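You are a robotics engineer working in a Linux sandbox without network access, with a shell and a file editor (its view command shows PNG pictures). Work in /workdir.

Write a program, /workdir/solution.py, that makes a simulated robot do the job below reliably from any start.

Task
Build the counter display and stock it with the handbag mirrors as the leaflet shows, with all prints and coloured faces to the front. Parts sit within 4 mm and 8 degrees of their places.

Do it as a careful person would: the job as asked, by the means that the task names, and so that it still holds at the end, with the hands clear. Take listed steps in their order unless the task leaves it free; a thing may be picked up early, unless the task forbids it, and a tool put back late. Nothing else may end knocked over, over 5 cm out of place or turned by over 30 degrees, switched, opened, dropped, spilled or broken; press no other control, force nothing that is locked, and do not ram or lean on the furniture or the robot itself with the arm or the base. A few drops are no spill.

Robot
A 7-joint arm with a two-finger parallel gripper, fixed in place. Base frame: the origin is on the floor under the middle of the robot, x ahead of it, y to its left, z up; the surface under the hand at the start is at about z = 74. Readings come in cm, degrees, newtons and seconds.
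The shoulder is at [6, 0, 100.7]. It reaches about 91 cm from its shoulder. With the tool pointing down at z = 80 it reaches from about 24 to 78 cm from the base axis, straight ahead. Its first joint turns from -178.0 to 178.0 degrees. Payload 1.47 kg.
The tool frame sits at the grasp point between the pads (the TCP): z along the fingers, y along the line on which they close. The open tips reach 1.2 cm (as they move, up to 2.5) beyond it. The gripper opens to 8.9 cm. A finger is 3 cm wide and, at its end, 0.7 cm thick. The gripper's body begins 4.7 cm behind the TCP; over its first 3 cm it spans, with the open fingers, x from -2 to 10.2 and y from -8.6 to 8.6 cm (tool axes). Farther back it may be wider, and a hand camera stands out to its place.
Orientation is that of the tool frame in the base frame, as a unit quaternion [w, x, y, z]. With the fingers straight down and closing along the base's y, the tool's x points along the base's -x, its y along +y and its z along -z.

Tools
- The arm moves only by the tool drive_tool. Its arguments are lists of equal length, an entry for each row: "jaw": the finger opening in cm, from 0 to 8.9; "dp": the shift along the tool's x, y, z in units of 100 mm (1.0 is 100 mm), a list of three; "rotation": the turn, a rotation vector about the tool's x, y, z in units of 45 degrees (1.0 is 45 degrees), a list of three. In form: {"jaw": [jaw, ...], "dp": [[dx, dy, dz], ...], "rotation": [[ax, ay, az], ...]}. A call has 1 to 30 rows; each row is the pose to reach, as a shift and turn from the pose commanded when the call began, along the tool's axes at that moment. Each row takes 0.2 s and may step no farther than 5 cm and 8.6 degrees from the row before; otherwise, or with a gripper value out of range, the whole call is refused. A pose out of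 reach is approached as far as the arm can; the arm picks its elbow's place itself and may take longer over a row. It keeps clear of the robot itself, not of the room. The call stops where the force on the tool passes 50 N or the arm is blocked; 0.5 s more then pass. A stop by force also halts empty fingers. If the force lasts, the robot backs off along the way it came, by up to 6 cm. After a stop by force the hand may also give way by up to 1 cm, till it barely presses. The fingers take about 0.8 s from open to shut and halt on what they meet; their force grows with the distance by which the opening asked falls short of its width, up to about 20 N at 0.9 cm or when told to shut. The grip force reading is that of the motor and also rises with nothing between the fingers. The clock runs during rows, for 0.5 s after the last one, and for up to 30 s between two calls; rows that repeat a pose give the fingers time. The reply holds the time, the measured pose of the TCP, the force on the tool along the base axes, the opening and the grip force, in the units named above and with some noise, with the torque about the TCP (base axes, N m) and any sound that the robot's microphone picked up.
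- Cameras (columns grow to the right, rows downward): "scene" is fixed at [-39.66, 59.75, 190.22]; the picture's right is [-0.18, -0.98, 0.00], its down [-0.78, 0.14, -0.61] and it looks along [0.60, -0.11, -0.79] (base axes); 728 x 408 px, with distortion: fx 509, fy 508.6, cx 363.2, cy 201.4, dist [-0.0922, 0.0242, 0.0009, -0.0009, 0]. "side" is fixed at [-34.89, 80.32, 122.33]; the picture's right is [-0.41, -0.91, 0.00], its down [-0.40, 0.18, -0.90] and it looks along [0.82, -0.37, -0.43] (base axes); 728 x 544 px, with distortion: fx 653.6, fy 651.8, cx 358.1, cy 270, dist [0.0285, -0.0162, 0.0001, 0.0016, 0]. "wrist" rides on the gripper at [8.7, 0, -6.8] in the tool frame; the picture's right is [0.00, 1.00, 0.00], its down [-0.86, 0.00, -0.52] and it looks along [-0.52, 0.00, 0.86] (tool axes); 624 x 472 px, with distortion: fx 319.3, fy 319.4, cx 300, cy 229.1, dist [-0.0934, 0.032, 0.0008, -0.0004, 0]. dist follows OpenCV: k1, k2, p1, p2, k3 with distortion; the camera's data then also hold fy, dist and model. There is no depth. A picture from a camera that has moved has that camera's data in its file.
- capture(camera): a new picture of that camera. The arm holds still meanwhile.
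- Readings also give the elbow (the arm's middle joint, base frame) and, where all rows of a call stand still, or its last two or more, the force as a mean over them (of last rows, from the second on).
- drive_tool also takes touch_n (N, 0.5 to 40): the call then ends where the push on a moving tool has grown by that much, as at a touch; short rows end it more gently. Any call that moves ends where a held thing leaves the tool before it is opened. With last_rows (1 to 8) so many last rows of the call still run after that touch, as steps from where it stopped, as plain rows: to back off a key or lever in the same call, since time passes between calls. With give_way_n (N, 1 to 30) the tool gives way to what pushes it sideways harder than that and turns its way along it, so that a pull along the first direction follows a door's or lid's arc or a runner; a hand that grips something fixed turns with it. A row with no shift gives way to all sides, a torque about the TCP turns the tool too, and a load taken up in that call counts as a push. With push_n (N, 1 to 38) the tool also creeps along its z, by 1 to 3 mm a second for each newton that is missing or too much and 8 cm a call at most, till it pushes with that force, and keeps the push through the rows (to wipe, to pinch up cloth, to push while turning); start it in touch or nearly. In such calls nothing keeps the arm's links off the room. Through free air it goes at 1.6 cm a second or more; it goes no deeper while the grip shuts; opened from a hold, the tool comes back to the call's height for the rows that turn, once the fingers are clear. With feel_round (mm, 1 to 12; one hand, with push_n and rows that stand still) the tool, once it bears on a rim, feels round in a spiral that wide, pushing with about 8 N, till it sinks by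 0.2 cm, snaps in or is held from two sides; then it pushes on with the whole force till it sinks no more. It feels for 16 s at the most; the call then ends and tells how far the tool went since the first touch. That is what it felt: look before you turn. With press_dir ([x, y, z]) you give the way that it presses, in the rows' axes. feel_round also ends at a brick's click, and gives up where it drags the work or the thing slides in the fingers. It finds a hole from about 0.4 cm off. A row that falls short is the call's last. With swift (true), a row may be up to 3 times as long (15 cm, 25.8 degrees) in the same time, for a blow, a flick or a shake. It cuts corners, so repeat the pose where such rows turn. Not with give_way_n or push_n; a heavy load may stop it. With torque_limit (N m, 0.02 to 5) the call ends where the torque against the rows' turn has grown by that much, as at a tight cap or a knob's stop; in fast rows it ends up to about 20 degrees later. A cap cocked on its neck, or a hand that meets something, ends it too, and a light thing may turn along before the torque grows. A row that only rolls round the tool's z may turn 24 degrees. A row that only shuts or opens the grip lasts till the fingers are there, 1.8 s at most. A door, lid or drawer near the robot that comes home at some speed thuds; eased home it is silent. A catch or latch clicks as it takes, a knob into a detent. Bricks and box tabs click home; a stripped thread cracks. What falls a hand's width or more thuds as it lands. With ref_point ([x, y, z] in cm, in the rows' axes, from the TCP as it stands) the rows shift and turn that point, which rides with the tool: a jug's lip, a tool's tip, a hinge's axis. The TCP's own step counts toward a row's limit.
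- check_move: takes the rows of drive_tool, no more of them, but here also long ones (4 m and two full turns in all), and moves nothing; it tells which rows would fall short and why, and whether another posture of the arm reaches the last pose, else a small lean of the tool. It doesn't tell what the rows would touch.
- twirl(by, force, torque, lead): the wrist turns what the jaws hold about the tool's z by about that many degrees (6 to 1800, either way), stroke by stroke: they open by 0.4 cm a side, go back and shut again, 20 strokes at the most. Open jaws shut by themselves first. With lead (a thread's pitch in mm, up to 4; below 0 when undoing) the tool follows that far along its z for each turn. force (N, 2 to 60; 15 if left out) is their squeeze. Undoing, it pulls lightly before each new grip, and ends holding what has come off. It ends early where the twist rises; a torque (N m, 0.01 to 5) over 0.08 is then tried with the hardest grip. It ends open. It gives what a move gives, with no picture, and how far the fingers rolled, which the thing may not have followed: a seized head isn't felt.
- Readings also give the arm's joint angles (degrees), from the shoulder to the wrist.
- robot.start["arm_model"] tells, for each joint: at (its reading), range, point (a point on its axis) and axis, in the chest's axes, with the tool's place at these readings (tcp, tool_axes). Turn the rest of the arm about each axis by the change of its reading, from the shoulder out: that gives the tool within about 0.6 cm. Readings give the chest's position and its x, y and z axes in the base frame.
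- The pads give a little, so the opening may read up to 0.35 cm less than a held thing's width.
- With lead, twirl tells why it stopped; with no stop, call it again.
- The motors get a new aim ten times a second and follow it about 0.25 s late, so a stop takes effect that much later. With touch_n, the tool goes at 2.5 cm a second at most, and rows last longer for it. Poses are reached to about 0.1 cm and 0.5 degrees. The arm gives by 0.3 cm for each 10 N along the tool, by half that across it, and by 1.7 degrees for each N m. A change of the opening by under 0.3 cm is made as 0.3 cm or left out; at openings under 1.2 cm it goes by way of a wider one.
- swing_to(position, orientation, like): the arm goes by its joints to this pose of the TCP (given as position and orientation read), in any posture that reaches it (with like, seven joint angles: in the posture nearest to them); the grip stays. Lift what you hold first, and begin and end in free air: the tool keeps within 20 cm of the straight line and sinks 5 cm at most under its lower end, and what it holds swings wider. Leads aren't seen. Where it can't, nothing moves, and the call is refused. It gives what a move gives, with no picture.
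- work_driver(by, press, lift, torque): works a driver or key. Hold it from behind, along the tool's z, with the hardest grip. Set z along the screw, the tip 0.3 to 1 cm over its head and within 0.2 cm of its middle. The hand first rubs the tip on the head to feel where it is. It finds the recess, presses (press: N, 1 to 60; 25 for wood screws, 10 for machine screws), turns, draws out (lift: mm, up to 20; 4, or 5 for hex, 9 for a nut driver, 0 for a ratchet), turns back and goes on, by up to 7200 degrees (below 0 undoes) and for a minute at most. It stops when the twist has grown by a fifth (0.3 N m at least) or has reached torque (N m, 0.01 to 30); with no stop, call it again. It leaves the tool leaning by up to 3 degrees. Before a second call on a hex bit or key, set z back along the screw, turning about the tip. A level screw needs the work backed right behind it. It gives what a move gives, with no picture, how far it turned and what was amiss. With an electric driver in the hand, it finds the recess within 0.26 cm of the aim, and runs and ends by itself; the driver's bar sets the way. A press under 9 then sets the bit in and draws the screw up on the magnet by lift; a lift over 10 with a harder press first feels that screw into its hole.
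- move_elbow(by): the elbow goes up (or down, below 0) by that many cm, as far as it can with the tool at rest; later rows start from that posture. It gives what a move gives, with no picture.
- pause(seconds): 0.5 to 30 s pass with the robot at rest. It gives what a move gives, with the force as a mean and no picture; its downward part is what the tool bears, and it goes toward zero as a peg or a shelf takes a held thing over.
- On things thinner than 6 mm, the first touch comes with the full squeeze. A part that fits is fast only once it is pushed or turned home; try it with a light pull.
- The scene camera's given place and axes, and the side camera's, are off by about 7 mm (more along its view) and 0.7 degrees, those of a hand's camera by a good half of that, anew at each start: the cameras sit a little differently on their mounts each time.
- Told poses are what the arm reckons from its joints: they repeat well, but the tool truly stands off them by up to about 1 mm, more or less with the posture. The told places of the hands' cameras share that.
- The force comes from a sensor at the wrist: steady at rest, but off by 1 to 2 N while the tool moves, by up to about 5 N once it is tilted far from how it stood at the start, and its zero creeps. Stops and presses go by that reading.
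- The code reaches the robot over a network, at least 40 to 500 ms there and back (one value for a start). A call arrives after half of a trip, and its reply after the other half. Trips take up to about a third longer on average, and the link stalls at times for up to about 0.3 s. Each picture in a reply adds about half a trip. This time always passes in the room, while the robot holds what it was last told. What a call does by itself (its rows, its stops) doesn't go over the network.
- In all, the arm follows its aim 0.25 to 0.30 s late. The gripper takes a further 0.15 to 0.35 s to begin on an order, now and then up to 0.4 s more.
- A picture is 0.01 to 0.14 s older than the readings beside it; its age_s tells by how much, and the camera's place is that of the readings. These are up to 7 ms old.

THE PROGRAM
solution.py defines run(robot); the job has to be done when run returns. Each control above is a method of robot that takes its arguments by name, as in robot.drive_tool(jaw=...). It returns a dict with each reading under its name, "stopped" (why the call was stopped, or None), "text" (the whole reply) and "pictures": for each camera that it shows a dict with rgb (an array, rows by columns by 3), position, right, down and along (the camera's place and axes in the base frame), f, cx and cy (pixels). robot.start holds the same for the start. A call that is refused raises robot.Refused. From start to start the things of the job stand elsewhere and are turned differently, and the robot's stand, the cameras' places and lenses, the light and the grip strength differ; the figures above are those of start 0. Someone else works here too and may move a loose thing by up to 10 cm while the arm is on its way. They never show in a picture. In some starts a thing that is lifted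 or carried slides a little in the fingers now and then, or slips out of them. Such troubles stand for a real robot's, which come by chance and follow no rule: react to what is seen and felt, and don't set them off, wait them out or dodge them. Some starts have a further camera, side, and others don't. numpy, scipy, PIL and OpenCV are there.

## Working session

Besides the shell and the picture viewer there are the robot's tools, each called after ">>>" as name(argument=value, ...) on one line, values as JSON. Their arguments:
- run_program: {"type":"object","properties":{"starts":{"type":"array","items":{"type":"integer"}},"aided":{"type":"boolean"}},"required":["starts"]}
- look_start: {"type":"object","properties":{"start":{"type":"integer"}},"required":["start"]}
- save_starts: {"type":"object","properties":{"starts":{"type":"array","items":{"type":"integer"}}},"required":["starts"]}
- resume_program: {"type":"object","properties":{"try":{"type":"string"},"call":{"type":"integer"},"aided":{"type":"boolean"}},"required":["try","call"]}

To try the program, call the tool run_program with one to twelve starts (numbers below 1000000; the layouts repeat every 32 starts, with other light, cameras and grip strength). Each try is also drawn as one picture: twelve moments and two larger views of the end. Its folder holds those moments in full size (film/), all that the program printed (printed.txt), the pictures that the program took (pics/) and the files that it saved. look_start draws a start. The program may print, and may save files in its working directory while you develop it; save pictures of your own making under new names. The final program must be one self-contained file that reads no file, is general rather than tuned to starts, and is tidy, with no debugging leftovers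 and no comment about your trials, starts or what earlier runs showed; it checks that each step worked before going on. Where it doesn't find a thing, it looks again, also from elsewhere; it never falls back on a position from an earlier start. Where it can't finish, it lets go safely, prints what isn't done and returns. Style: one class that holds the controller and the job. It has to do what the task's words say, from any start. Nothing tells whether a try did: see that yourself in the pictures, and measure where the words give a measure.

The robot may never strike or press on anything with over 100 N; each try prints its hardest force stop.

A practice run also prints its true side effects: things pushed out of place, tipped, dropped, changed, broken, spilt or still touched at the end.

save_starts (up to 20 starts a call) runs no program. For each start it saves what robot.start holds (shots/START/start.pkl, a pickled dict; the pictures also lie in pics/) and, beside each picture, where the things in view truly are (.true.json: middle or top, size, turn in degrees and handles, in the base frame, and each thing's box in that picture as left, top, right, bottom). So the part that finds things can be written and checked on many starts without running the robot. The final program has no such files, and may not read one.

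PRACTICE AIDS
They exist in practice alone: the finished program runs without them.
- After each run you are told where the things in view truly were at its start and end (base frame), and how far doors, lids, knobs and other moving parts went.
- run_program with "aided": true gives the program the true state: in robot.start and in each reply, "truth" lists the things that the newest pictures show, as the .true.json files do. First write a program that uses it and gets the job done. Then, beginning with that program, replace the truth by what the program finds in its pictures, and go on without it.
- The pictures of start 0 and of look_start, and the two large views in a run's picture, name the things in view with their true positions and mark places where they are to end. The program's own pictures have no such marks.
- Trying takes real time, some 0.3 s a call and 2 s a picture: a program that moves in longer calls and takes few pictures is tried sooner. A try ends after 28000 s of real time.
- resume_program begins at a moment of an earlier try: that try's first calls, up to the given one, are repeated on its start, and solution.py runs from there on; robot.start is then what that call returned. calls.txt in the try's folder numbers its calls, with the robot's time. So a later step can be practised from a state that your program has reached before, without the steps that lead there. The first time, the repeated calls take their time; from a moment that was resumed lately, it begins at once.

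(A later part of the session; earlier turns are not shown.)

```bash
cd /workdir && wc -l dev/core.py dev/hooks.py && sed -n 1,520p dev/core.py
```

```text
 1598 dev/core.py
   79 dev/hooks.py
 1677 total
"""Build the counter display and stock it with the handbag mirrors.

Lengths are in cm and poses are 4 x 4 matrices. Every thing has a model: sampled edges that
are fitted to the pictures, and boxes for occlusion and collision tests. A model's z is up and
its front (print, coloured face, low step) looks along its -y.
"""
from collections import Counter
from functools import lru_cache
from itertools import product
from types import SimpleNamespace

import cv2
import numpy as np
from scipy.spatial import cKDTree
from scipy.spatial.transform import Rotation

DEG = np.pi / 180


# ---------------------------------------------------------------- poses and boxes

def twist(d):
    """Pose from a shift and a rotation vector."""
    pose = np.eye(4)
    pose[:3, :3] = cv2.Rodrigues(np.array(d[3:], float))[0]
    pose[:3, 3] = d[:3]
    return pose


def untwist(pose):
    return np.r_[pose[:3, 3], Rotation.from_matrix(pose[:3, :3]).as_rotvec()]


def frame(x=0.0, y=0.0, z=0.0, yaw=0.0):
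    return twist([x, y, z, 0, 0, yaw * DEG])


def turn(axis, degrees):
    return twist(np.r_[0, 0, 0, np.eye(3)["xyz".index(axis)] * degrees * DEG])


def inv(pose):
    return np.linalg.inv(pose)


def apply(pose, points):
    return np.asarray(points, float) @ pose[:3, :3].T + pose[:3, 3]


def unit(v):
    return v / np.maximum(np.linalg.norm(v, axis=-1, keepdims=True), 1e-9)


def heading(v):
    return np.arctan2(v[1], v[0]) / DEG


def apart(a, b):
    """Distance (cm) and angle (degrees) between two poses."""
    d = untwist(inv(a) @ b)
    return np.linalg.norm(d[:3]), np.linalg.norm(d[3:]) / DEG


def between(a, b, shares):
    d = untwist(inv(a) @ b)
    return [a @ twist(d * s) for s in shares]


def box(x0, x1, y0, y1, z0, z1):
    """A box, as the map from the cube with corners at +-1."""
    lo, hi = np.array([x0, y0, z0], float), np.array([x1, y1, z1], float)
    return frame(*(lo + hi) / 2) @ np.diag(np.r_[np.abs(hi - lo) / 2, 1])


def beam(a, b, radius):
    """A box round the stretch from a to b."""
    z = unit(b - a)
    x = unit(np.cross(z, [0.01, 0.02, 1.0]))
    pose = np.eye(4)
    pose[:3] = np.c_[x * radius, np.cross(z, x) * radius, (b - a) / 2 + z * radius * 0.7, (a + b) / 2]
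    return pose


def gap_between(first, second, far=6.0):
    """Smallest gap between two sets of boxes (separating axes); below 0 where they overlap."""
    if not len(first) or not len(second):
        return far
    span_a, span_b = (np.abs(s[:, :3, :3]).sum(2) for s in (first, second))
    rough = np.abs(first[:, None, :3, 3] - second[None, :, :3, 3]) - span_a[:, None] - span_b[None]
    i, j = np.nonzero(rough.max(2) < far)
    if not len(i):
        return far
    a, b = (s[:, :3, :3].transpose(0, 2, 1) for s in (first[i], second[j]))
    axes = unit(np.concatenate([a, b, np.cross(a[:, :, None], b[:, None]).reshape(-1, 9, 3)], 1))
    gaps = np.abs(axes @ (first[i, :3, 3] - second[j, :3, 3])[:, :, None])[..., 0]
    gaps -= np.abs(axes @ np.concatenate([a, b], 1).transpose(0, 2, 1)).sum(2)
    gaps[np.linalg.norm(axes, axis=2) < 0.5] = -np.inf
    return min(far, gaps.max(1).min())


def grown(boxes, by):
    boxes = np.array(boxes).reshape(-1, 4, 4)
    half = np.linalg.norm(boxes[:, :3, :3], axis=1, keepdims=True)
    boxes[:, :3, :3] *= np.maximum(half + by, 0.01) / half
    return boxes


def within(points, boxes):
    """Which points lie in one of the boxes."""
    into = np.linalg.inv(boxes)
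    return (np.abs(into[:, :3, :3] @ points.T + into[:, :3, 3:]) < 1).all(1).any(0)


def corners(boxes):
    return (boxes @ np.array(list(product((-1, 1), (-1, 1), (-1, 1), [1]))).T).transpose(0, 2, 1)[..., :3]


def hidden(points, eye, boxes):
    """Which points lie behind one of the boxes, as seen from the eye."""
    if not len(boxes) or not len(points):
        return np.zeros(len(points), bool)
    into = np.linalg.inv(boxes)
    start = (into[:, :3, :3] @ eye + into[:, :3, 3])[:, :, None]
    way = into[:, :3, :3] @ (points - eye).T
    way[np.abs(way) < 1e-9] = 1e-9
    near, far = (-1 - start) / way, (1 - start) / way
    enter, leave = np.minimum(near, far).max(1), np.maximum(near, far).min(1)
    return ((enter < leave) & (enter < 1) & (leave > 0)).any(0)


# ---------------------------------------------------------------- models
# An edge sample is a row of point, tangent and radius; the radius is 0 on a sharp edge and,
# on a round bar, the signed distance from its axis to the outline.

def line(a, b, pitch=0.5, radius=0.0):
    a, b = np.array(a, float), np.array(b, float)
    n = max(1, int(np.linalg.norm(b - a) / pitch))
    shares = (np.arange(n)[:, None] + 0.75) / (n + 0.5)
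    return np.c_[a + (b - a) * shares, np.tile(unit(b - a), (n, 1)), np.full(n, radius)]


def chain(points, pitch=0.5, radius=0.0):
    return np.vstack([line(a, b, pitch, radius) for a, b in zip(points[:-1], points[1:])])


def bar(points, radius, pitch=0.5):
    return np.vstack([chain(points, pitch, radius), chain(points, pitch, -radius)])


def rim(x, y, z, length, width, pitch=0.5):
    signs = [(-1, -1), (1, -1), (1, 1), (-1, 1), (-1, -1)]
    return chain([(x + i * length / 2, y + j * width / 2, z) for i, j in signs], pitch)


def ring(x, y, z, radius, n=16):
    a = np.arange(n) * 2 * np.pi / n
    return np.c_[x + radius * np.cos(a), y + radius * np.sin(a), np.full(n, z), -np.sin(a), np.cos(a), 0 * a, 0 * a]


def slab(length, width, z0, z1, pitch=0.7):
    uprights = [line((i * length / 2, j * width / 2, z0), (i * length / 2, j * width / 2, z1), pitch)
                for i, j in product((-1, 1), repeat=2)]
    return np.vstack([rim(0, 0, z1, length, width, pitch), rim(0, 0, z0, length, width, 2 * pitch)] + uprights)


def moved(pose, edges):
    return np.c_[apply(pose, edges[:, :3]), edges[:, 3:6] @ pose[:3, :3].T, edges[:, 6]]


def model(edges, boxes, solid=None):
    """boxes lie within the thing and hide what is behind; solid encloses it."""
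    hull = corners(np.array(solid or boxes)).reshape(-1, 3)
    return SimpleNamespace(edges=np.vstack(edges), boxes=np.array(boxes), solid=np.array(solid or boxes),
                           hull=hull, middle=(hull.min(0) + hull.max(0)) / 2)


def plate(length, width, height, marks):
    return model([slab(length, width, 0, height)] + marks, [box(-length / 2, length / 2, -width / 2, width / 2, 0, height)])


def side_model():
    outline = [(-6.3, 0), (-6.3, 1.9), (-2.1, 1.9), (-2.1, 4.9), (2.1, 4.9), (2.1, 7.9), (6.3, 7.9), (6.3, 0),
               (3, 0), (3, -1.05), (-3, -1.05), (-3, 0), (-6.3, 0)]
    edges = [chain([(x, y, z) for y, z in outline], 0.35) for x in (-0.4, 0.4)]
    edges += [line((-0.4, y, z), (0.4, y, z), 0.19) for y, z in outline[:-1]]
    boxes = [box(-0.4, 0.4, -3, 3, -1.2, 0.5)]
    for y, z in LEDGES:
        boxes += [box(-0.4, 0.4, y - 2.1, 6.3, 0, z), box(-0.4, 0.4, y - 0.5, y + 0.5, z - 0.5, z + 0.85)]
        edges += [rim(0, y, z + 0.82, 0.8, 1.0, 0.25)]
        edges += [line((-0.4, y + d, z), (0.4, y + d, z), 0.19) for d in (-0.5, 0.5)]
    return model(edges, boxes)


def post_model():
    edges = [bar([(0, 0, 0.2), (0, 0, 16.2)], 0.7), bar([(0, 0, 16.5), (0, 0, 19.0)], 0.32, 0.3),
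             ring(0, 0, 0.15, 0.7, 24), ring(0, 0, 16.28, 0.69, 72)]
    return model(edges, [box(-0.5, 0.5, -0.5, 0.5, 0, 16.25), box(-0.22, 0.22, -0.22, 0.22, 16, 19.3)],
                 [box(-0.68, 0.68, -0.68, 0.68, 0, 16.3), box(-0.32, 0.32, -0.32, 0.32, 16, 19.3)])


def header_model():
    edges = [line((-7.7, y, z), (7.7, y, z)) for y in (-0.25, 0.25) for z in (0, 5.5)]
    for x in (-8.5, 8.5):
        edges += [bar([(x, 0, 0.1), (x, 0, 5.4)], 0.7), ring(x, 0, 5.47, 0.69), ring(x, 0, 0.05, 0.69)]
    board = [box(-8, 8, -0.25, 0.25, 0, 5.5)]
    return model(edges, *(board + [box(x - r, x + r, -r, r, 0, 5.5) for x in (-8.5, 8.5)] for r in (0.5, 0.7)))


def mirror_model(half_face):
    """half_face is the right half of the coloured face; a gold rim runs round it."""
    face, arch = (half + [(-x, z) for x, z in half[-2::-1]] for half in (
        half_face, [(1.58, 3.3), (1.56, 4.3), (1.44, 4.88), (1.13, 5.38), (0.63, 5.73), (0, 5.85)]))
    edges = [chain([(x, -0.5, z) for x, z in face], 0.25), bar([(x, 0.25, z) for x, z in arch], 0.125, 0.25),
             chain([(1.04 * x, 0.44, 1.08 * z - 0.12) for x, z in face], 0.4)]
    boxes = [box(-x, x, -0.47, 0.43, 0.3, z) for x, z in half_face if x > 0.5 and z > 1]
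    return model(edges, boxes, [box(-2.9, 2.9, -0.5, 0.5, 0, 3.35), box(-1.7, 1.7, 0.1, 0.4, 3.35, 6.1)])


def card_model(width, blank, ink):
    """A card that leans back, with the (x, z) of spots that are white and of spots that are printed."""
    lean, half = turn("x", -29), width / 2
    outline = [(-half, 0, 0), (half, 0, 0), (half, 0, 29.7), (-half, 0, 29.7), (-half, 0, 0)]
    card = model([moved(lean, chain(outline, 1.0))], [lean @ box(-half, half, 0, 0.6, 0, 29.7)],
                 [lean @ box(-half, half, 0, 12, 0, 29.7)])
    card.probes = [apply(lean, [(x, 0, z) for x, z in [*spots, *product((-edge, edge), (2, 5, 8, 11, 14))]])
                   for spots, edge in ((blank, half - 0.5), (ink, half + 1.3))]
    return card


LEDGES = [(-4.2, 1.9), (0.0, 4.9), (4.2, 7.9)]
DECK = 2.1
MODELS = {
    "base": plate(27, 20, DECK, [rim(x, 0, DECK, 0.96, 6.16, 0.3) for x in (-11.2, 11.2)]
                  + [rim(0, -8.2, DECK, 8.16, 0.54, 0.4)] + [ring(x, 8, DECK, 0.78, 20) for x in (-8.5, 8.5)]),
    "step": plate(25, 3.6, 1.8, [rim(x, 0, 1.8, 6.02, 1.18, 0.35) for x in (-6.7, 0, 6.7)]
                  + [rim(x, 0, 1.8, 0.96, 1.16, 0.3) for x in (-11.2, 11.2)]),
    "parts rack": plate(20, 14, 2.4, []),
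    "mirror rack": plate(24, 12.5, 1.6, [rim(x, y, 1.6, 6.2, 1.3) for x in (-7.5, 0, 7.5) for y in (-4.2, 0, 4.2)]),
    "sign rack": plate(21.5, 9, 1.8, [rim(0, 2.2, 1.8, 18.8, 1.6)]),
    "ticket": model([slab(8, 0.37, 0, 3.2, 0.15)], [box(-4, 4, -0.185, 0.185, 0, 3.2)]),
    "side": side_model(),
    "post": post_model(),
    "header": header_model(),
    "yellow": mirror_model([(0, 0.13), (2.55, 0.14), (2.73, 0.35), (2.62, 2.95), (2.45, 3.15), (0, 3.16)]),
    "blue": mirror_model([(0, 0.2), (1.0, 0.24), (2.0, 0.45), (2.5, 0.85), (2.73, 1.42), (2.62, 1.95), (2.3, 2.5),
                          (1.8, 2.88), (1.1, 3.08), (0, 3.18)]),
    "pink": mirror_model([(0, 0.13), (1.5, 0.15), (2.3, 0.27), (2.6, 0.6), (2.72, 1.35), (2.6, 2.0), (2.4, 2.55),
                          (2.0, 2.95), (1.3, 3.1), (0, 3.15)]),
    "leaflet": card_model(42, product(range(-18, 19, 4), (1.3, 11, 15)), product((-16, -8, 0, 8, 16), (4, 5, 6.5))),
    "plan": card_model(20.4, product((-9, -3.2, 3.2, 9), (7.5, 15.7)), product((-6.3, 0, 6.3), (2.1, 4.4, 10.3, 12.6))),
}

# What the racks hold at first; the mirrors' colours and the side that they face are read later.
CONTENTS = {
    "parts rack": [("side", frame(7, 0, 2.6)), ("side", frame(2, 0, 2.6)),
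                   ("post", frame(-3.5, -1, 0.6)), ("post", frame(-6.7, 3.8, 0.6))],
    "sign rack": [("ticket", frame(0, -2.5, 0.9))],
    "mirror rack": [("pink", frame(x, y, 0.6)) for x in (-7.5, 0, 7.5) for y in (-4.2, 0, 4.2)],
}
HEADER_SLOT = frame(0, 2.2, 0.5)
MIRRORS = ("yellow", "blue", "pink")
# Mean log red / green and log blue / green of the fronts, and of the blank and mirror backs:
# first as they stand in their racks, then as they lie in the open.
TINTS = {"ticket": [(1.65, -0.5)], "header": [(0.8, 0.2)], "blank": [(0.07, -0.12)],
         "yellow": [(0.63, -1.8), (0.25, -1.55)], "blue": [(-0.04, 0.07), (-0.8, 0.4)], "pink": [(0.76, -0.31), (0.35, 0.1)],
         "mirror": [(0.87, -1.28), (0.5, -0.85), (0.2, -0.45)]}
# Spots on the printed or coloured front.
FRONTS = {kind: np.array(list(product(np.linspace(-x, x, 9), [-y], np.linspace(*heights, 4)))) for kind, x, y, heights in (
    ("ticket", 3.2, 0.19, (1.4, 2.7)), ("header", 6.5, 0.25, (2, 4.8)), *((kind, 1.6, 0.5, (1.5, 2.6)) for kind in MIRRORS))}
NOWHERE = frame(z=-100)


def resting(kind, turns):
    """The poses, after each of the turns, in which a thing rests on the ground with its middle over the origin."""
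    shape = MODELS[kind]
    return [frame(*-apply(pose, shape.middle)[:2], -apply(pose, shape.hull)[:, 2].min()) @ pose
            for pose in [np.eye(4)] + [turn(*t) for t in turns]]


FLAT = [("x", 90), ("x", -90)]
RESTS = {kind: resting(kind, turns) for kind, turns in {
    "side": [("y", 90), ("y", -90)], "step": FLAT + [("x", 180), ("y", 90)], "post": FLAT[:1], "base": [],
    **{kind: FLAT for kind in FRONTS}, **{rack: [] for rack in CONTENTS}}.items()}

# Ranges of log brightness, log red / green and log blue / green, all taken against the counter.
COLOURS = {
    "purple": [(-3, 0.2), (0.35, 1.5), (0.25, 1.3)], "dark": [(-5, -0.75), (-0.2, 0.25), (-0.2, 0.25)],
    "wood": [(-1.4, 0.9), (0.25, 0.7), (-1.1, -0.35)], "brass": [(-2.5, 0.2), (0.4, 1.3), (-3.5, -1.1)],
    "white": [(0.15, 3), (-0.2, 0.25), (-0.35, 0.25)],
}
# The colours by which each thing is looked for, and which of its boxes have them.
WHOLE = slice(None)
LOOKS = {"base": {"purple": WHOLE}, "step": {"dark": WHOLE}, "side": {"white": WHOLE}, "post": {"brass": WHOLE},
         "header": {"white": slice(1), "brass": slice(1, 3)}, "ticket": {"white": WHOLE},
         **{rack: {"wood": WHOLE} for rack in CONTENTS}}


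def log_colour(linear):
    red, green, blue = np.moveaxis(np.log(linear + 0.004), -1, 0)
    return np.stack([(red + green + blue) / 3, red - green, blue - green], -1)


def likeness(colours, name):
    """How well the colours, taken against the counter, match the named one: 0 to 1."""
    low, high = np.array(COLOURS[name], np.float32).T
    return np.clip((np.minimum(colours - low, high - colours) / (0.3, 0.1, 0.14)).min(-1) + 0.5, 0, 1)


# ---------------------------------------------------------------- the hand and its grips

# The hand camera's place on the tool.
MOUNT = frame(8.66, 0, -6.85) @ turn("y", -31.16) @ turn("z", 90)


def finger_reach(gap):
    """How far the finger tips stand beyond the TCP."""
    return np.sqrt(5.5 ** 2 - (gap / 2 - 0.9) ** 2) - 3.0


@lru_cache(maxsize=200)
def hand_boxes(gap):
    """The gripper in the tool frame; the first eight boxes are the fingers and their links."""
    tip, pad = finger_reach(gap), gap / 2
    boxes = []
    for width, out, z0, z1 in ((1.52, 0.72, -1.3, 0), (1.52, 1.28, -4.0, -1.3), (1.75, 2.1, -5.2, -3.9), (1.75, 3.3, -6.2, -5.2)):
        boxes += [box(-width, width, s * pad, s * (pad + out), tip + z0, tip + z1) for s in (-1, 1)]
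    links = 5.1 + 0.4 * gap
    boxes += [box(-1.75, 1.75, s * pad, s * links, -8.5, tip - 6.2) for s in (-1, 1)]
    return np.array(boxes + [
        box(-2.1, 2.1, -5.3, 5.3, -7.7, -4.7), box(-3.2, 3.2, -5.0, 5.0, -11, -7.7), box(-3.9, 3.9, -4.7, 4.7, -25, -11),
        box(-5.6, -3.3, -1.8, 1.8, -12.4, -8.2), box(7.2, 10.9, -2.2, 2.2, -9.9, -5.9), box(3.3, 9, -1.2, 1.2, -13.5, -8.5)])


def downward(azimuth, tilt=0.0):
    """Tool orientation: the camera looks towards azimuth, and the fingers lean that way by tilt."""
    return turn("z", azimuth) @ turn("y", 180 - tilt)


def grips(point, azimuths, width, opening, bite, cost=0.0, axes=np.eye(4), shift=0.0, tilts=range(-130, 131, 10)):
    """Ways to pinch a thing at the point, which lies bite behind the tips and shift off the middle of the pads."""
    pinch = frame(x=shift, z=finger_reach(width) - bite)
    return [SimpleNamespace(tool=frame(*point) @ axes @ downward(azimuth, tilt) @ inv(pinch), pinch=pinch,
                            width=width, opening=opening, cost=cost)
            for azimuth in azimuths for tilt in tilts]


def low_grips(point, azimuths, width, opening, height, cost, axes=np.eye(4)):
    """Ways to pinch a point that is only height above the ground: square with the tips, or aslant with a corner."""
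    margin, square = 0.68 * height, range(-180, 180, 90)
    aslant = [a + b for a in square for b in (20, 35, 45, 55, 70)]
    return grips(point, azimuths, width, opening, 0.9 * height, cost, axes, 0, square) + [
        g for s in (-1, 1) for g in grips(point, azimuths, width, opening, margin, cost, axes, s * (1.52 - margin), aslant)]


def clear_of(kind, *groups):
    """The grips in which nothing but the pads touches the part."""
    return [g for group in groups for g in group
            if all(gap_between(g.tool @ hand_boxes(gap), MODELS[kind].solid) > 0.05 for gap in (g.width + 0.4, g.opening))]


ACROSS_X, ACROSS_Y, ACROSS_Z = (90, -90), (0, 180), turn("x", 90)
MIRROR_GRIPS = clear_of(
    "pink", *(grips((0, 0.25, 4.7), [azimuth], 3.4, 4.8, bite, cost + extra) for azimuth, extra in ((90, 0), (-90, 2))
              for bite, cost in ((1.2, 0), (0.95, 0.3), (0.6, 2))),
    *(low_grips((0, 0.25, z), ACROSS_X, 3.4, 4.6, height, cost) for z in (4.1, 4.6) for height, cost in ((0.75, 3), (0.25, 5))),
    low_grips((0, 0, 1.6), ACROSS_X, 5.7, 7.0, 0.5, 4), grips((0, 0, 2.2), ACROSS_Y, 1.0, 2.4, 1.0, 3))
GRIPS = {
    "side": clear_of(
        "side", *(grips((0, y, z), ACROSS_X, 0.8, 2.4, bite, cost) for y, z, bite, cost in (
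            (3.7, 6.2, 1.5, 0), (0.8, 3.5, 1.5, 0.3), (-1.4, 3.0, 1.3, 0.4), (-3.6, 1.6, 0.6, 0.8))),
        grips((0, 4.2, 6.9), ACROSS_Y, 4.2, 5.4, 0.8, 0.6), low_grips((0, 4.2, 6.9), ACROSS_Y, 4.2, 5.4, 0.4, 3)),
    "step": clear_of(
        "step", *(grips((x, 0, 1.0), ACROSS_Y, 3.6, opening, 0.65, 0.04 * x * x + 0.5 * (5.2 - opening))
                  for x in (0, 2.5, -2.5, 5, -5) for opening in (5.2, 4.3)),
        *(low_grips((x, 0, 0.9), ACROSS_Y, 3.6, 5.2, 0.9, 3) for x in (-3, 3)),
        *(low_grips((x, 0, 0.9), ACROSS_Y, 1.8, 3.4, 1.6, 3, ACROSS_Z) for x in (-3, 3))),
    "post": clear_of("post", grips((0, 0, 14.4), range(0, 360, 30), 1.4, 3.2, 1.6),
                     *(low_grips((0, 0, z), ACROSS_X, 1.4, 3.2, 0.7, 3) for z in (10, 13))),
    "ticket": clear_of("ticket", grips((0, 0, 2.4), ACROSS_Y, 0.4, 1.5, 0.75),
                       *(low_grips((0, 0, z), ACROSS_X, 8.0, 8.9, 0.2, 4) for z in (1.6, 2.8))),
    "header": clear_of("header", *(grips((x, 0, 4.2), ACROSS_Y, 0.5, 2.6, 1.3, 0.1 * x * x) for x in (0, 3, -3)),
                       low_grips((0, 0, 2.75), ACROSS_Y, 5.5, 7.0, 0.7, 3, ACROSS_Z)),
    **{kind: MIRROR_GRIPS for kind in MIRRORS},
}

# ---------------------------------------------------------------- the job

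# How deep each part goes into its seat, and the turns about z that leave it as it was.
DEPTH = {"side": 1.1, "step": 1.0, "post": 1.4, "ticket": 1.0, "header": 3.5, "yellow": 1.2, "blue": 1.2, "pink": 1.2}
SYMMETRY = {"step": (0, 180), "post": range(0, 360, 30)}
# The leaflet's rows from the top, left to right as seen from the front.
ROWS = {"top": ("pink", "yellow", "blue"), "middle": ("blue", "pink", "yellow"), "bottom": ("yellow", "blue", "pink")}
# Middle and radius of the stretch of counter that is searched.
WORKPLACE = np.array([35.0, 8.0]), 78
STANDOFF = 7.0
# Where a seat is felt for, in cm along the pads and across them.
SEARCH = 0.11 * np.array([(0, 0), (1, 0), (-1, 0), (0, 1), (0, -1), (1, 1), (-1, -1), (1, -1), (-1, 1),
                          (2.2, 0), (-2.2, 0), (0, 2), (0, -2), (3.4, 0), (-3.4, 0)])


class Trouble(Exception):
    """A step did not work."""


class DisplayBuilder:
    """The controller and the job."""

    def __init__(self, robot):
        self.robot = robot
        self.random = np.random.default_rng(0)
        self.hand = SimpleNamespace(kind="hand", on=None, rel=np.eye(4), lost=False)
        self.things, self.seats = [], []
        self.base = self.grip = self.hold = self.area = None
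        self.setbacks = Counter()
        self.table = 74.0
        self.counter = np.zeros(3)
        self.mount_error = np.eye(4)
        self.take_reply(robot.start)
        self.aim, self.jaw = self.tool, min(self.gap, 8.9)
        arm, chest = robot.start["arm_model"], np.eye(4)
        chest[:3] = np.c_[np.array(robot.start["chest axes"]).T, robot.start["chest position"]]
        self.arm = SimpleNamespace(
            at=np.array(arm["at"]) * DEG, range=np.array(arm["range"]) * DEG, points=apply(chest, arm["point"]),
            axes=unit(np.array(arm["axis"]) @ chest[:3, :3].T),
            tool=chest @ np.r_[np.c_[np.array(arm["tool_axes"]).T, arm["tcp"]], [[0, 0, 0, 1]]])
        self.shoulder = self.arm.points[1]

    # ------------------------------------------------------------ the things

    def add(self, kind, rel, on=None):
        """A thing rides on another, on the hand or on the counter (None); loose ones lie where they came to rest."""
        thing = SimpleNamespace(kind=kind, model=MODELS[kind], rel=rel, on=on, placed=False, loose=False, lost=False,
                                last=rel, hints=[], searches=0, least_share=0.5 if kind == "step" else 0.35)
        self.things.append(thing)
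        return thing

    def pose(self, thing):
        return np.eye(4) if thing is None else self.pose(thing.on) @ thing.rel

    def middle(self, thing):
        return apply(self.pose(thing), thing.model.middle)

    def put(self, thing, pose, on):
        thing.on, thing.rel = on, inv(self.pose(on)) @ pose

    @property
    def held(self):
        return next(iter(self.riders(self.hand)), None)

    def known(self):
        return [t for t in self.things if not self.root(t).lost]

    def riders(self, thing):
        return [t for t in self.things if t.on is thing]

    def of_kind(self, *kinds):
        return [t for t in self.things if t.kind in kinds]

    def family(self, thing):
        return [thing] + [t for rider in self.riders(thing) for t in self.family(rider)]

    def root(self, thing):
        return thing if thing.on is None else self.root(thing.on)

    def obstacles(self, but=()):
        boxes = [self.pose(t) @ t.model.solid for t in self.things
                 if t.on is not self.hand and not any(t is b for b in but)]
        return np.concatenate(boxes + [[box(-150, 150, -150, 150, 0, self.table)]])

    # ------------------------------------------------------------ kinematics

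    def forward(self, joints):
        """Tool pose, and a point and the direction of each joint axis."""
        pose, points, axes = np.eye(4), [], []
        for point, axis, angle in zip(self.arm.points, self.arm.axes, joints - self.arm.at):
            points.append(apply(pose, point))
            axes.append(pose[:3, :3] @ axis)
            step = twist([0, 0, 0, *(axis * angle)])
            step[:3, 3] = point - step[:3, :3] @ point
            pose = pose @ step
        return pose @ self.arm.tool, np.array(points), np.array(axes)

    def inverse(self, goal, seed):
        """Joints near the seed that reach the goal with the elbow up and off the stops, or None."""
        low, high = self.arm.range.T + [[10 * DEG], [-10 * DEG]]
        low[1], low[3] = -60 * DEG, 25 * DEG
        joints = np.clip(seed, low, high)
        for count in range(40):
            pose, points, axes = self.forward(joints)
            error = np.r_[goal[:3, 3] - pose[:3, 3], 30 * cv2.Rodrigues(goal[:3, :3] @ pose[:3, :3].T)[0].ravel()]
            jacobian = np.r_[np.cross(axes, pose[:3, 3] - points).T, 30 * axes.T]
            free = np.ones(7)
            for _ in range(2):
                step = free * (jacobian.T @ np.linalg.solve(jacobian * free @ jacobian.T + np.eye(6), error))
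                free *= ~((joints <= low) & (step < 0) | (joints >= high) & (step > 0))
            if count < 25 and free.all():
                spare = np.linalg.svd(jacobian)[2][-1]
                step -= spare * (spare @ (joints * [0, 0, 0.7, 0, 0.2, 0, 0]))
            step = np.clip(joints + step * min(1, 0.4 / max(np.abs(step).max(), 1e-9)), low, high) - joints
            if np.abs(step).max() < 0.002:
                break
            joints = joints + step
        return joints if np.linalg.norm(error) < 0.15 else None

    def strain(self, joints):
        """How awkward a posture is: a swung elbow, a stretched arm, joints near their stops."""
        near = np.clip(0.45 - np.minimum(joints - self.arm.range[:, 0], self.arm.range[:, 1] - joints), 0, None)
        swung = 0.3 * (joints[2] ** 2 + joints[4] ** 2) + 2 * (np.sin(joints[1]) * np.sin(joints[2])) ** 2
        return swung + 6 * near @ near + 6 * max(0, 0.8 - joints[3]) ** 2

    def posture(self, goal):
        """The least awkward joints that reach the goal, or None."""
        flange = apply(goal, [0, 0, -24.7]) - self.shoulder
        if np.linalg.norm(flange) > 72.5:
            return None
        azimuth = heading(flange)
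        roll = (azimuth - heading(goal[:3, 1]) + 90) % 360 - 180
        seeds = [(0, roll)] if abs(roll) < 140 else [(60, 165), (-60, -165), (-60, 165), (60, -165), (0, roll)]
        found = [self.inverse(goal, np.array([azimuth - 0.7 * swivel, 15, swivel, 110, 0, 60, wrist]) * DEG)
                 for swivel, wrist in seeds]
```

```bash
cd /workdir && cat dev/hooks.py && cat dev/build.sh && ls dev runs | head -100
```

```text
# ======== development hooks
import pickle, time, os
np.set_printoptions(precision=3, suppress=True, linewidth=170)
def p6(T):
    d = untwist(T); return np.round(np.r_[d[:3], d[3:] / DEG], 2).tolist()
MID = {'side': 3.85, 'step': 0.9, 'post': 9.65, 'ticket': 1.6, 'header': 2.75}
class Dev(DisplayBuilder):
    nv = 0
    def take_reply(self, r):
        self.last = r
        extra = [l for l in r['text'].split('\n') if l.split(':')[0] not in r or 'sound' in l.split(':')[0] or 'heard' in l]
        if extra or r['stopped']: print('   reply t', r['t'], (r['stopped'] or '')[:70], extra)
        return super().take_reply(r)
    def glide(self, goal, pace=3.0, **o):
        r = super().glide(goal, pace, **o)
        if 'touch_n' in o and getattr(self, 'verbose', 1): print('     glide', pace, o, 'err', p6(frame(*(self.tool[:3,3]-goal[:3,3])) @ twist(np.r_[0,0,0,untwist(self.tool @ inv(goal))[3:]])), 'F', self.force)
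        return r
    def choose(self, parts, targets):
        t0 = time.time(); p = super().choose(parts, targets)
        if p: print(f" plan {p.part.kind} cost {p.cost:.2f} grip {p6(p.grip.tool @ p.grip.pinch)[:3]} look {np.round(p.grip.tool[:3,0],2)} z {np.round(p.grip.tool[:3,2],2)} open {p.opening} {time.time()-t0:.1f}s")
        return p
    def set_jaw(self, o):
        super().set_jaw(o)
        if o == 0: print('     shut', self.gap, self.last['grip_force'], self.force)
    def insert(self, part, seat, spin):
        super().insert(part, seat, spin); print('     seated', p6(inv(self.seat_pose(seat) @ spin) @ self.pose(part)))
    def snap(self, camera='wrist'):
        rep = self.robot.capture(camera=camera)
        v = self.view_from(rep['pictures'][camera], camera == 'wrist'); self.hand.rel = v.tool; v.n = self.nv; self.nv += 1
        T = rep.get('truth'); T = v.truth = T if T is None or isinstance(T, list) else T['things']
        if T and self.riders(self.hand):
            p = self.riders(self.hand)[0]; c = apply(self.pose(p), [0, 0, MID.get(p.kind, 3.0)])
            t = min(T, key=lambda t: np.linalg.norm(c - t['centre']))
            print(f"     TRUTH v{v.n} {t['name']} off(tool axes) {np.round((t['centre'] - c) @ self.tool[:3, :3], 2)} dz {t['centre'][2] - c[2]:.2f} tilt {t['tilt']} vs {np.arccos(min(1, self.pose(p)[2, 2])) / DEG:.0f} yaw {(t['yaw'] - heading(self.pose(p)[:, 0]) + 90) % 180 - 90:.0f} gap {self.gap}")
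        os.makedirs('v', exist_ok=True)
        ix = lambda t: None if t is None else -1 if t is self.hand else [i for i, u in enumerate(self.things) if u is t][0]
        pickle.dump(dict(view={k: x for k, x in vars(v).items() if k not in ('linear', 'maps')}, mount=self.mount_error, table=self.table, t=self.last['t'],
                         things=[(t.kind, t.rel, ix(t.on), t.placed) for t in self.things]), open(f'v/{v.n:03d}.pkl', 'wb'))
        return v
    def fit(self, group, views, spread, axes=None, start=None, calibrate=False):
        t0 = time.time(); th = group[0]
        before = start if start is not None else th.rel if th.on is self.hand else self.pose(th)
        r = super().fit(group, views, spread, axes, start, calibrate)
        ax = before if axes is None else axes
        if getattr(self, 'quiet', 0): return r
        print(f"   fit {th.kind}{'*' if th.on is self.hand else ''}+{len(group)-1} v{[getattr(v,'n',-1) for v in views]} share {r.share:.2f} n {r.count} d {p6(inv(ax) @ r.pose @ inv(before) @ ax)} sd {np.round(np.sqrt(np.diag(r.doubt))/[1,1,1,DEG,DEG,DEG],2).tolist()} {time.time()-t0:.1f}s")
        return r
    def note(self, *a): print('     note', *a)
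    def stats(self, part, spin, c):
        print('     stats', part.kind, spin, len(c), np.round(c.mean(0), 2), np.round(c.std(0), 2), [round(float(likeness(c, n).mean()), 2) for n in MIRRORS])
    def locate(self, thing, views, *a, **k):
        self.quiet = 1; t0 = time.time(); r = super().locate(thing, views, *a, **k); self.quiet = 0
        print('  locate', thing.kind, r, p6(thing.rel), self.report, f'{time.time()-t0:.1f}s'); return r
    def from_truth(self):
        import sys; sys.path.insert(0, '/workdir/tmp')
        T = self.robot.start['truth']
        T = T if isinstance(T, list) else T['things']
        g = lambda n: [t for t in T if t['name'] == n]
        P = lambda t, z=None: frame(t['centre'][0], t['centre'][1], t['foot_top_z'][0] if z is None else z, t['yaw'])
        self.base = self.add('base', P(g('display base')[0]))
        for t in g('slotted step'): self.add('step', P(t))
        s = sorted(g('stepped side'), key=lambda t: t['centre'][1])[0]
        r = self.add('parts rack', P(s, 74) @ frame(-7))
        for x in (7, 2): self.add('side', frame(x, 0, 2.6), r)
        for x, y in ((-3.5, -1), (-6.7, 3.8)): self.add('post', frame(x, y, .6), r)
        r = self.add('sign rack', P(g('price ticket')[0], 74) @ frame(0, 2.5)); self.add('ticket', frame(0, -2.5, .9), r)
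        self.add('header', P(g('header sign')[0]))
        M = g('handbag mirror'); c = np.mean([t['centre'] for t in M], 0)
        r = self.add('mirror rack', frame(c[0], c[1], 74, M[0]['yaw']) @ frame(3.75))
        for k, y in (('yellow', -4.2), ('blue', 0), ('pink', 4.2)):
            for x in (7.5, 0, -7.5): self.add(k, frame(x, y, .6), r)

import builtins as _b, sys as _s
_log = open('log.txt', 'w')
def print(*a):
    _b.print(*a, file=_log, flush=True)
    if str(a[0]).startswith('!'): _b.print(*a)
#!/bin/bash
cd /workdir
if [ -n "$1" ]; then cat dev/core.py dev/hooks.py dev/$1.py > solution.py; else cp dev/core.py solution.py; fi
python3 -m py_compile solution.py && wc -l solution.py; date
dev:
best.pkl
build.sh
core.py
core_v1.py
dr.py
exp1.py
exp2.py
exp3.py
exp4.py
exp5.py
exp6.py
exp7.py
h16.npy
hooks.py
lg.py
lib0.py
m1.py
m2.py
m3.py
m4.py
m5.py
m6.py
m7.py
meas.py
mock.py
mv.py
sheet.py
sl.py
st1.py
t_cal.py
t_cal2.py
t_cal3.py
t_dbg.py
t_drop.py
t_drop2.py
t_fin.py
t_fin2.py
t_ik.py
t_loc.py
t_plan.py
t_prop.py
t_sl.py
t_sv.py
tr.py
vs.py

runs:
002_start1
004_start16
005_start16
006_start16
007_start16
008_start16
009_start16
010_start16
011_start16
012_start16
013_start16
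014_start1
014_start11
014_start18
014_start23
014_start25
014_start27
014_start29
014_start3
014_start6
014_start9
015_start0
015_start2
015_start4
015_start5
015_start7
015_start8
016_start32
016_start33
016_start34
016_start35
016_start36
016_start37
016_start38
016_start39
017_start32
017_start33
017_start36
017_start40
017_start41
017_start42
017_start50
017_start51
017_start56
017_start58
017_start60
017_start61
018_start10
018_start12
018_start13
018_start14
018_start15
```

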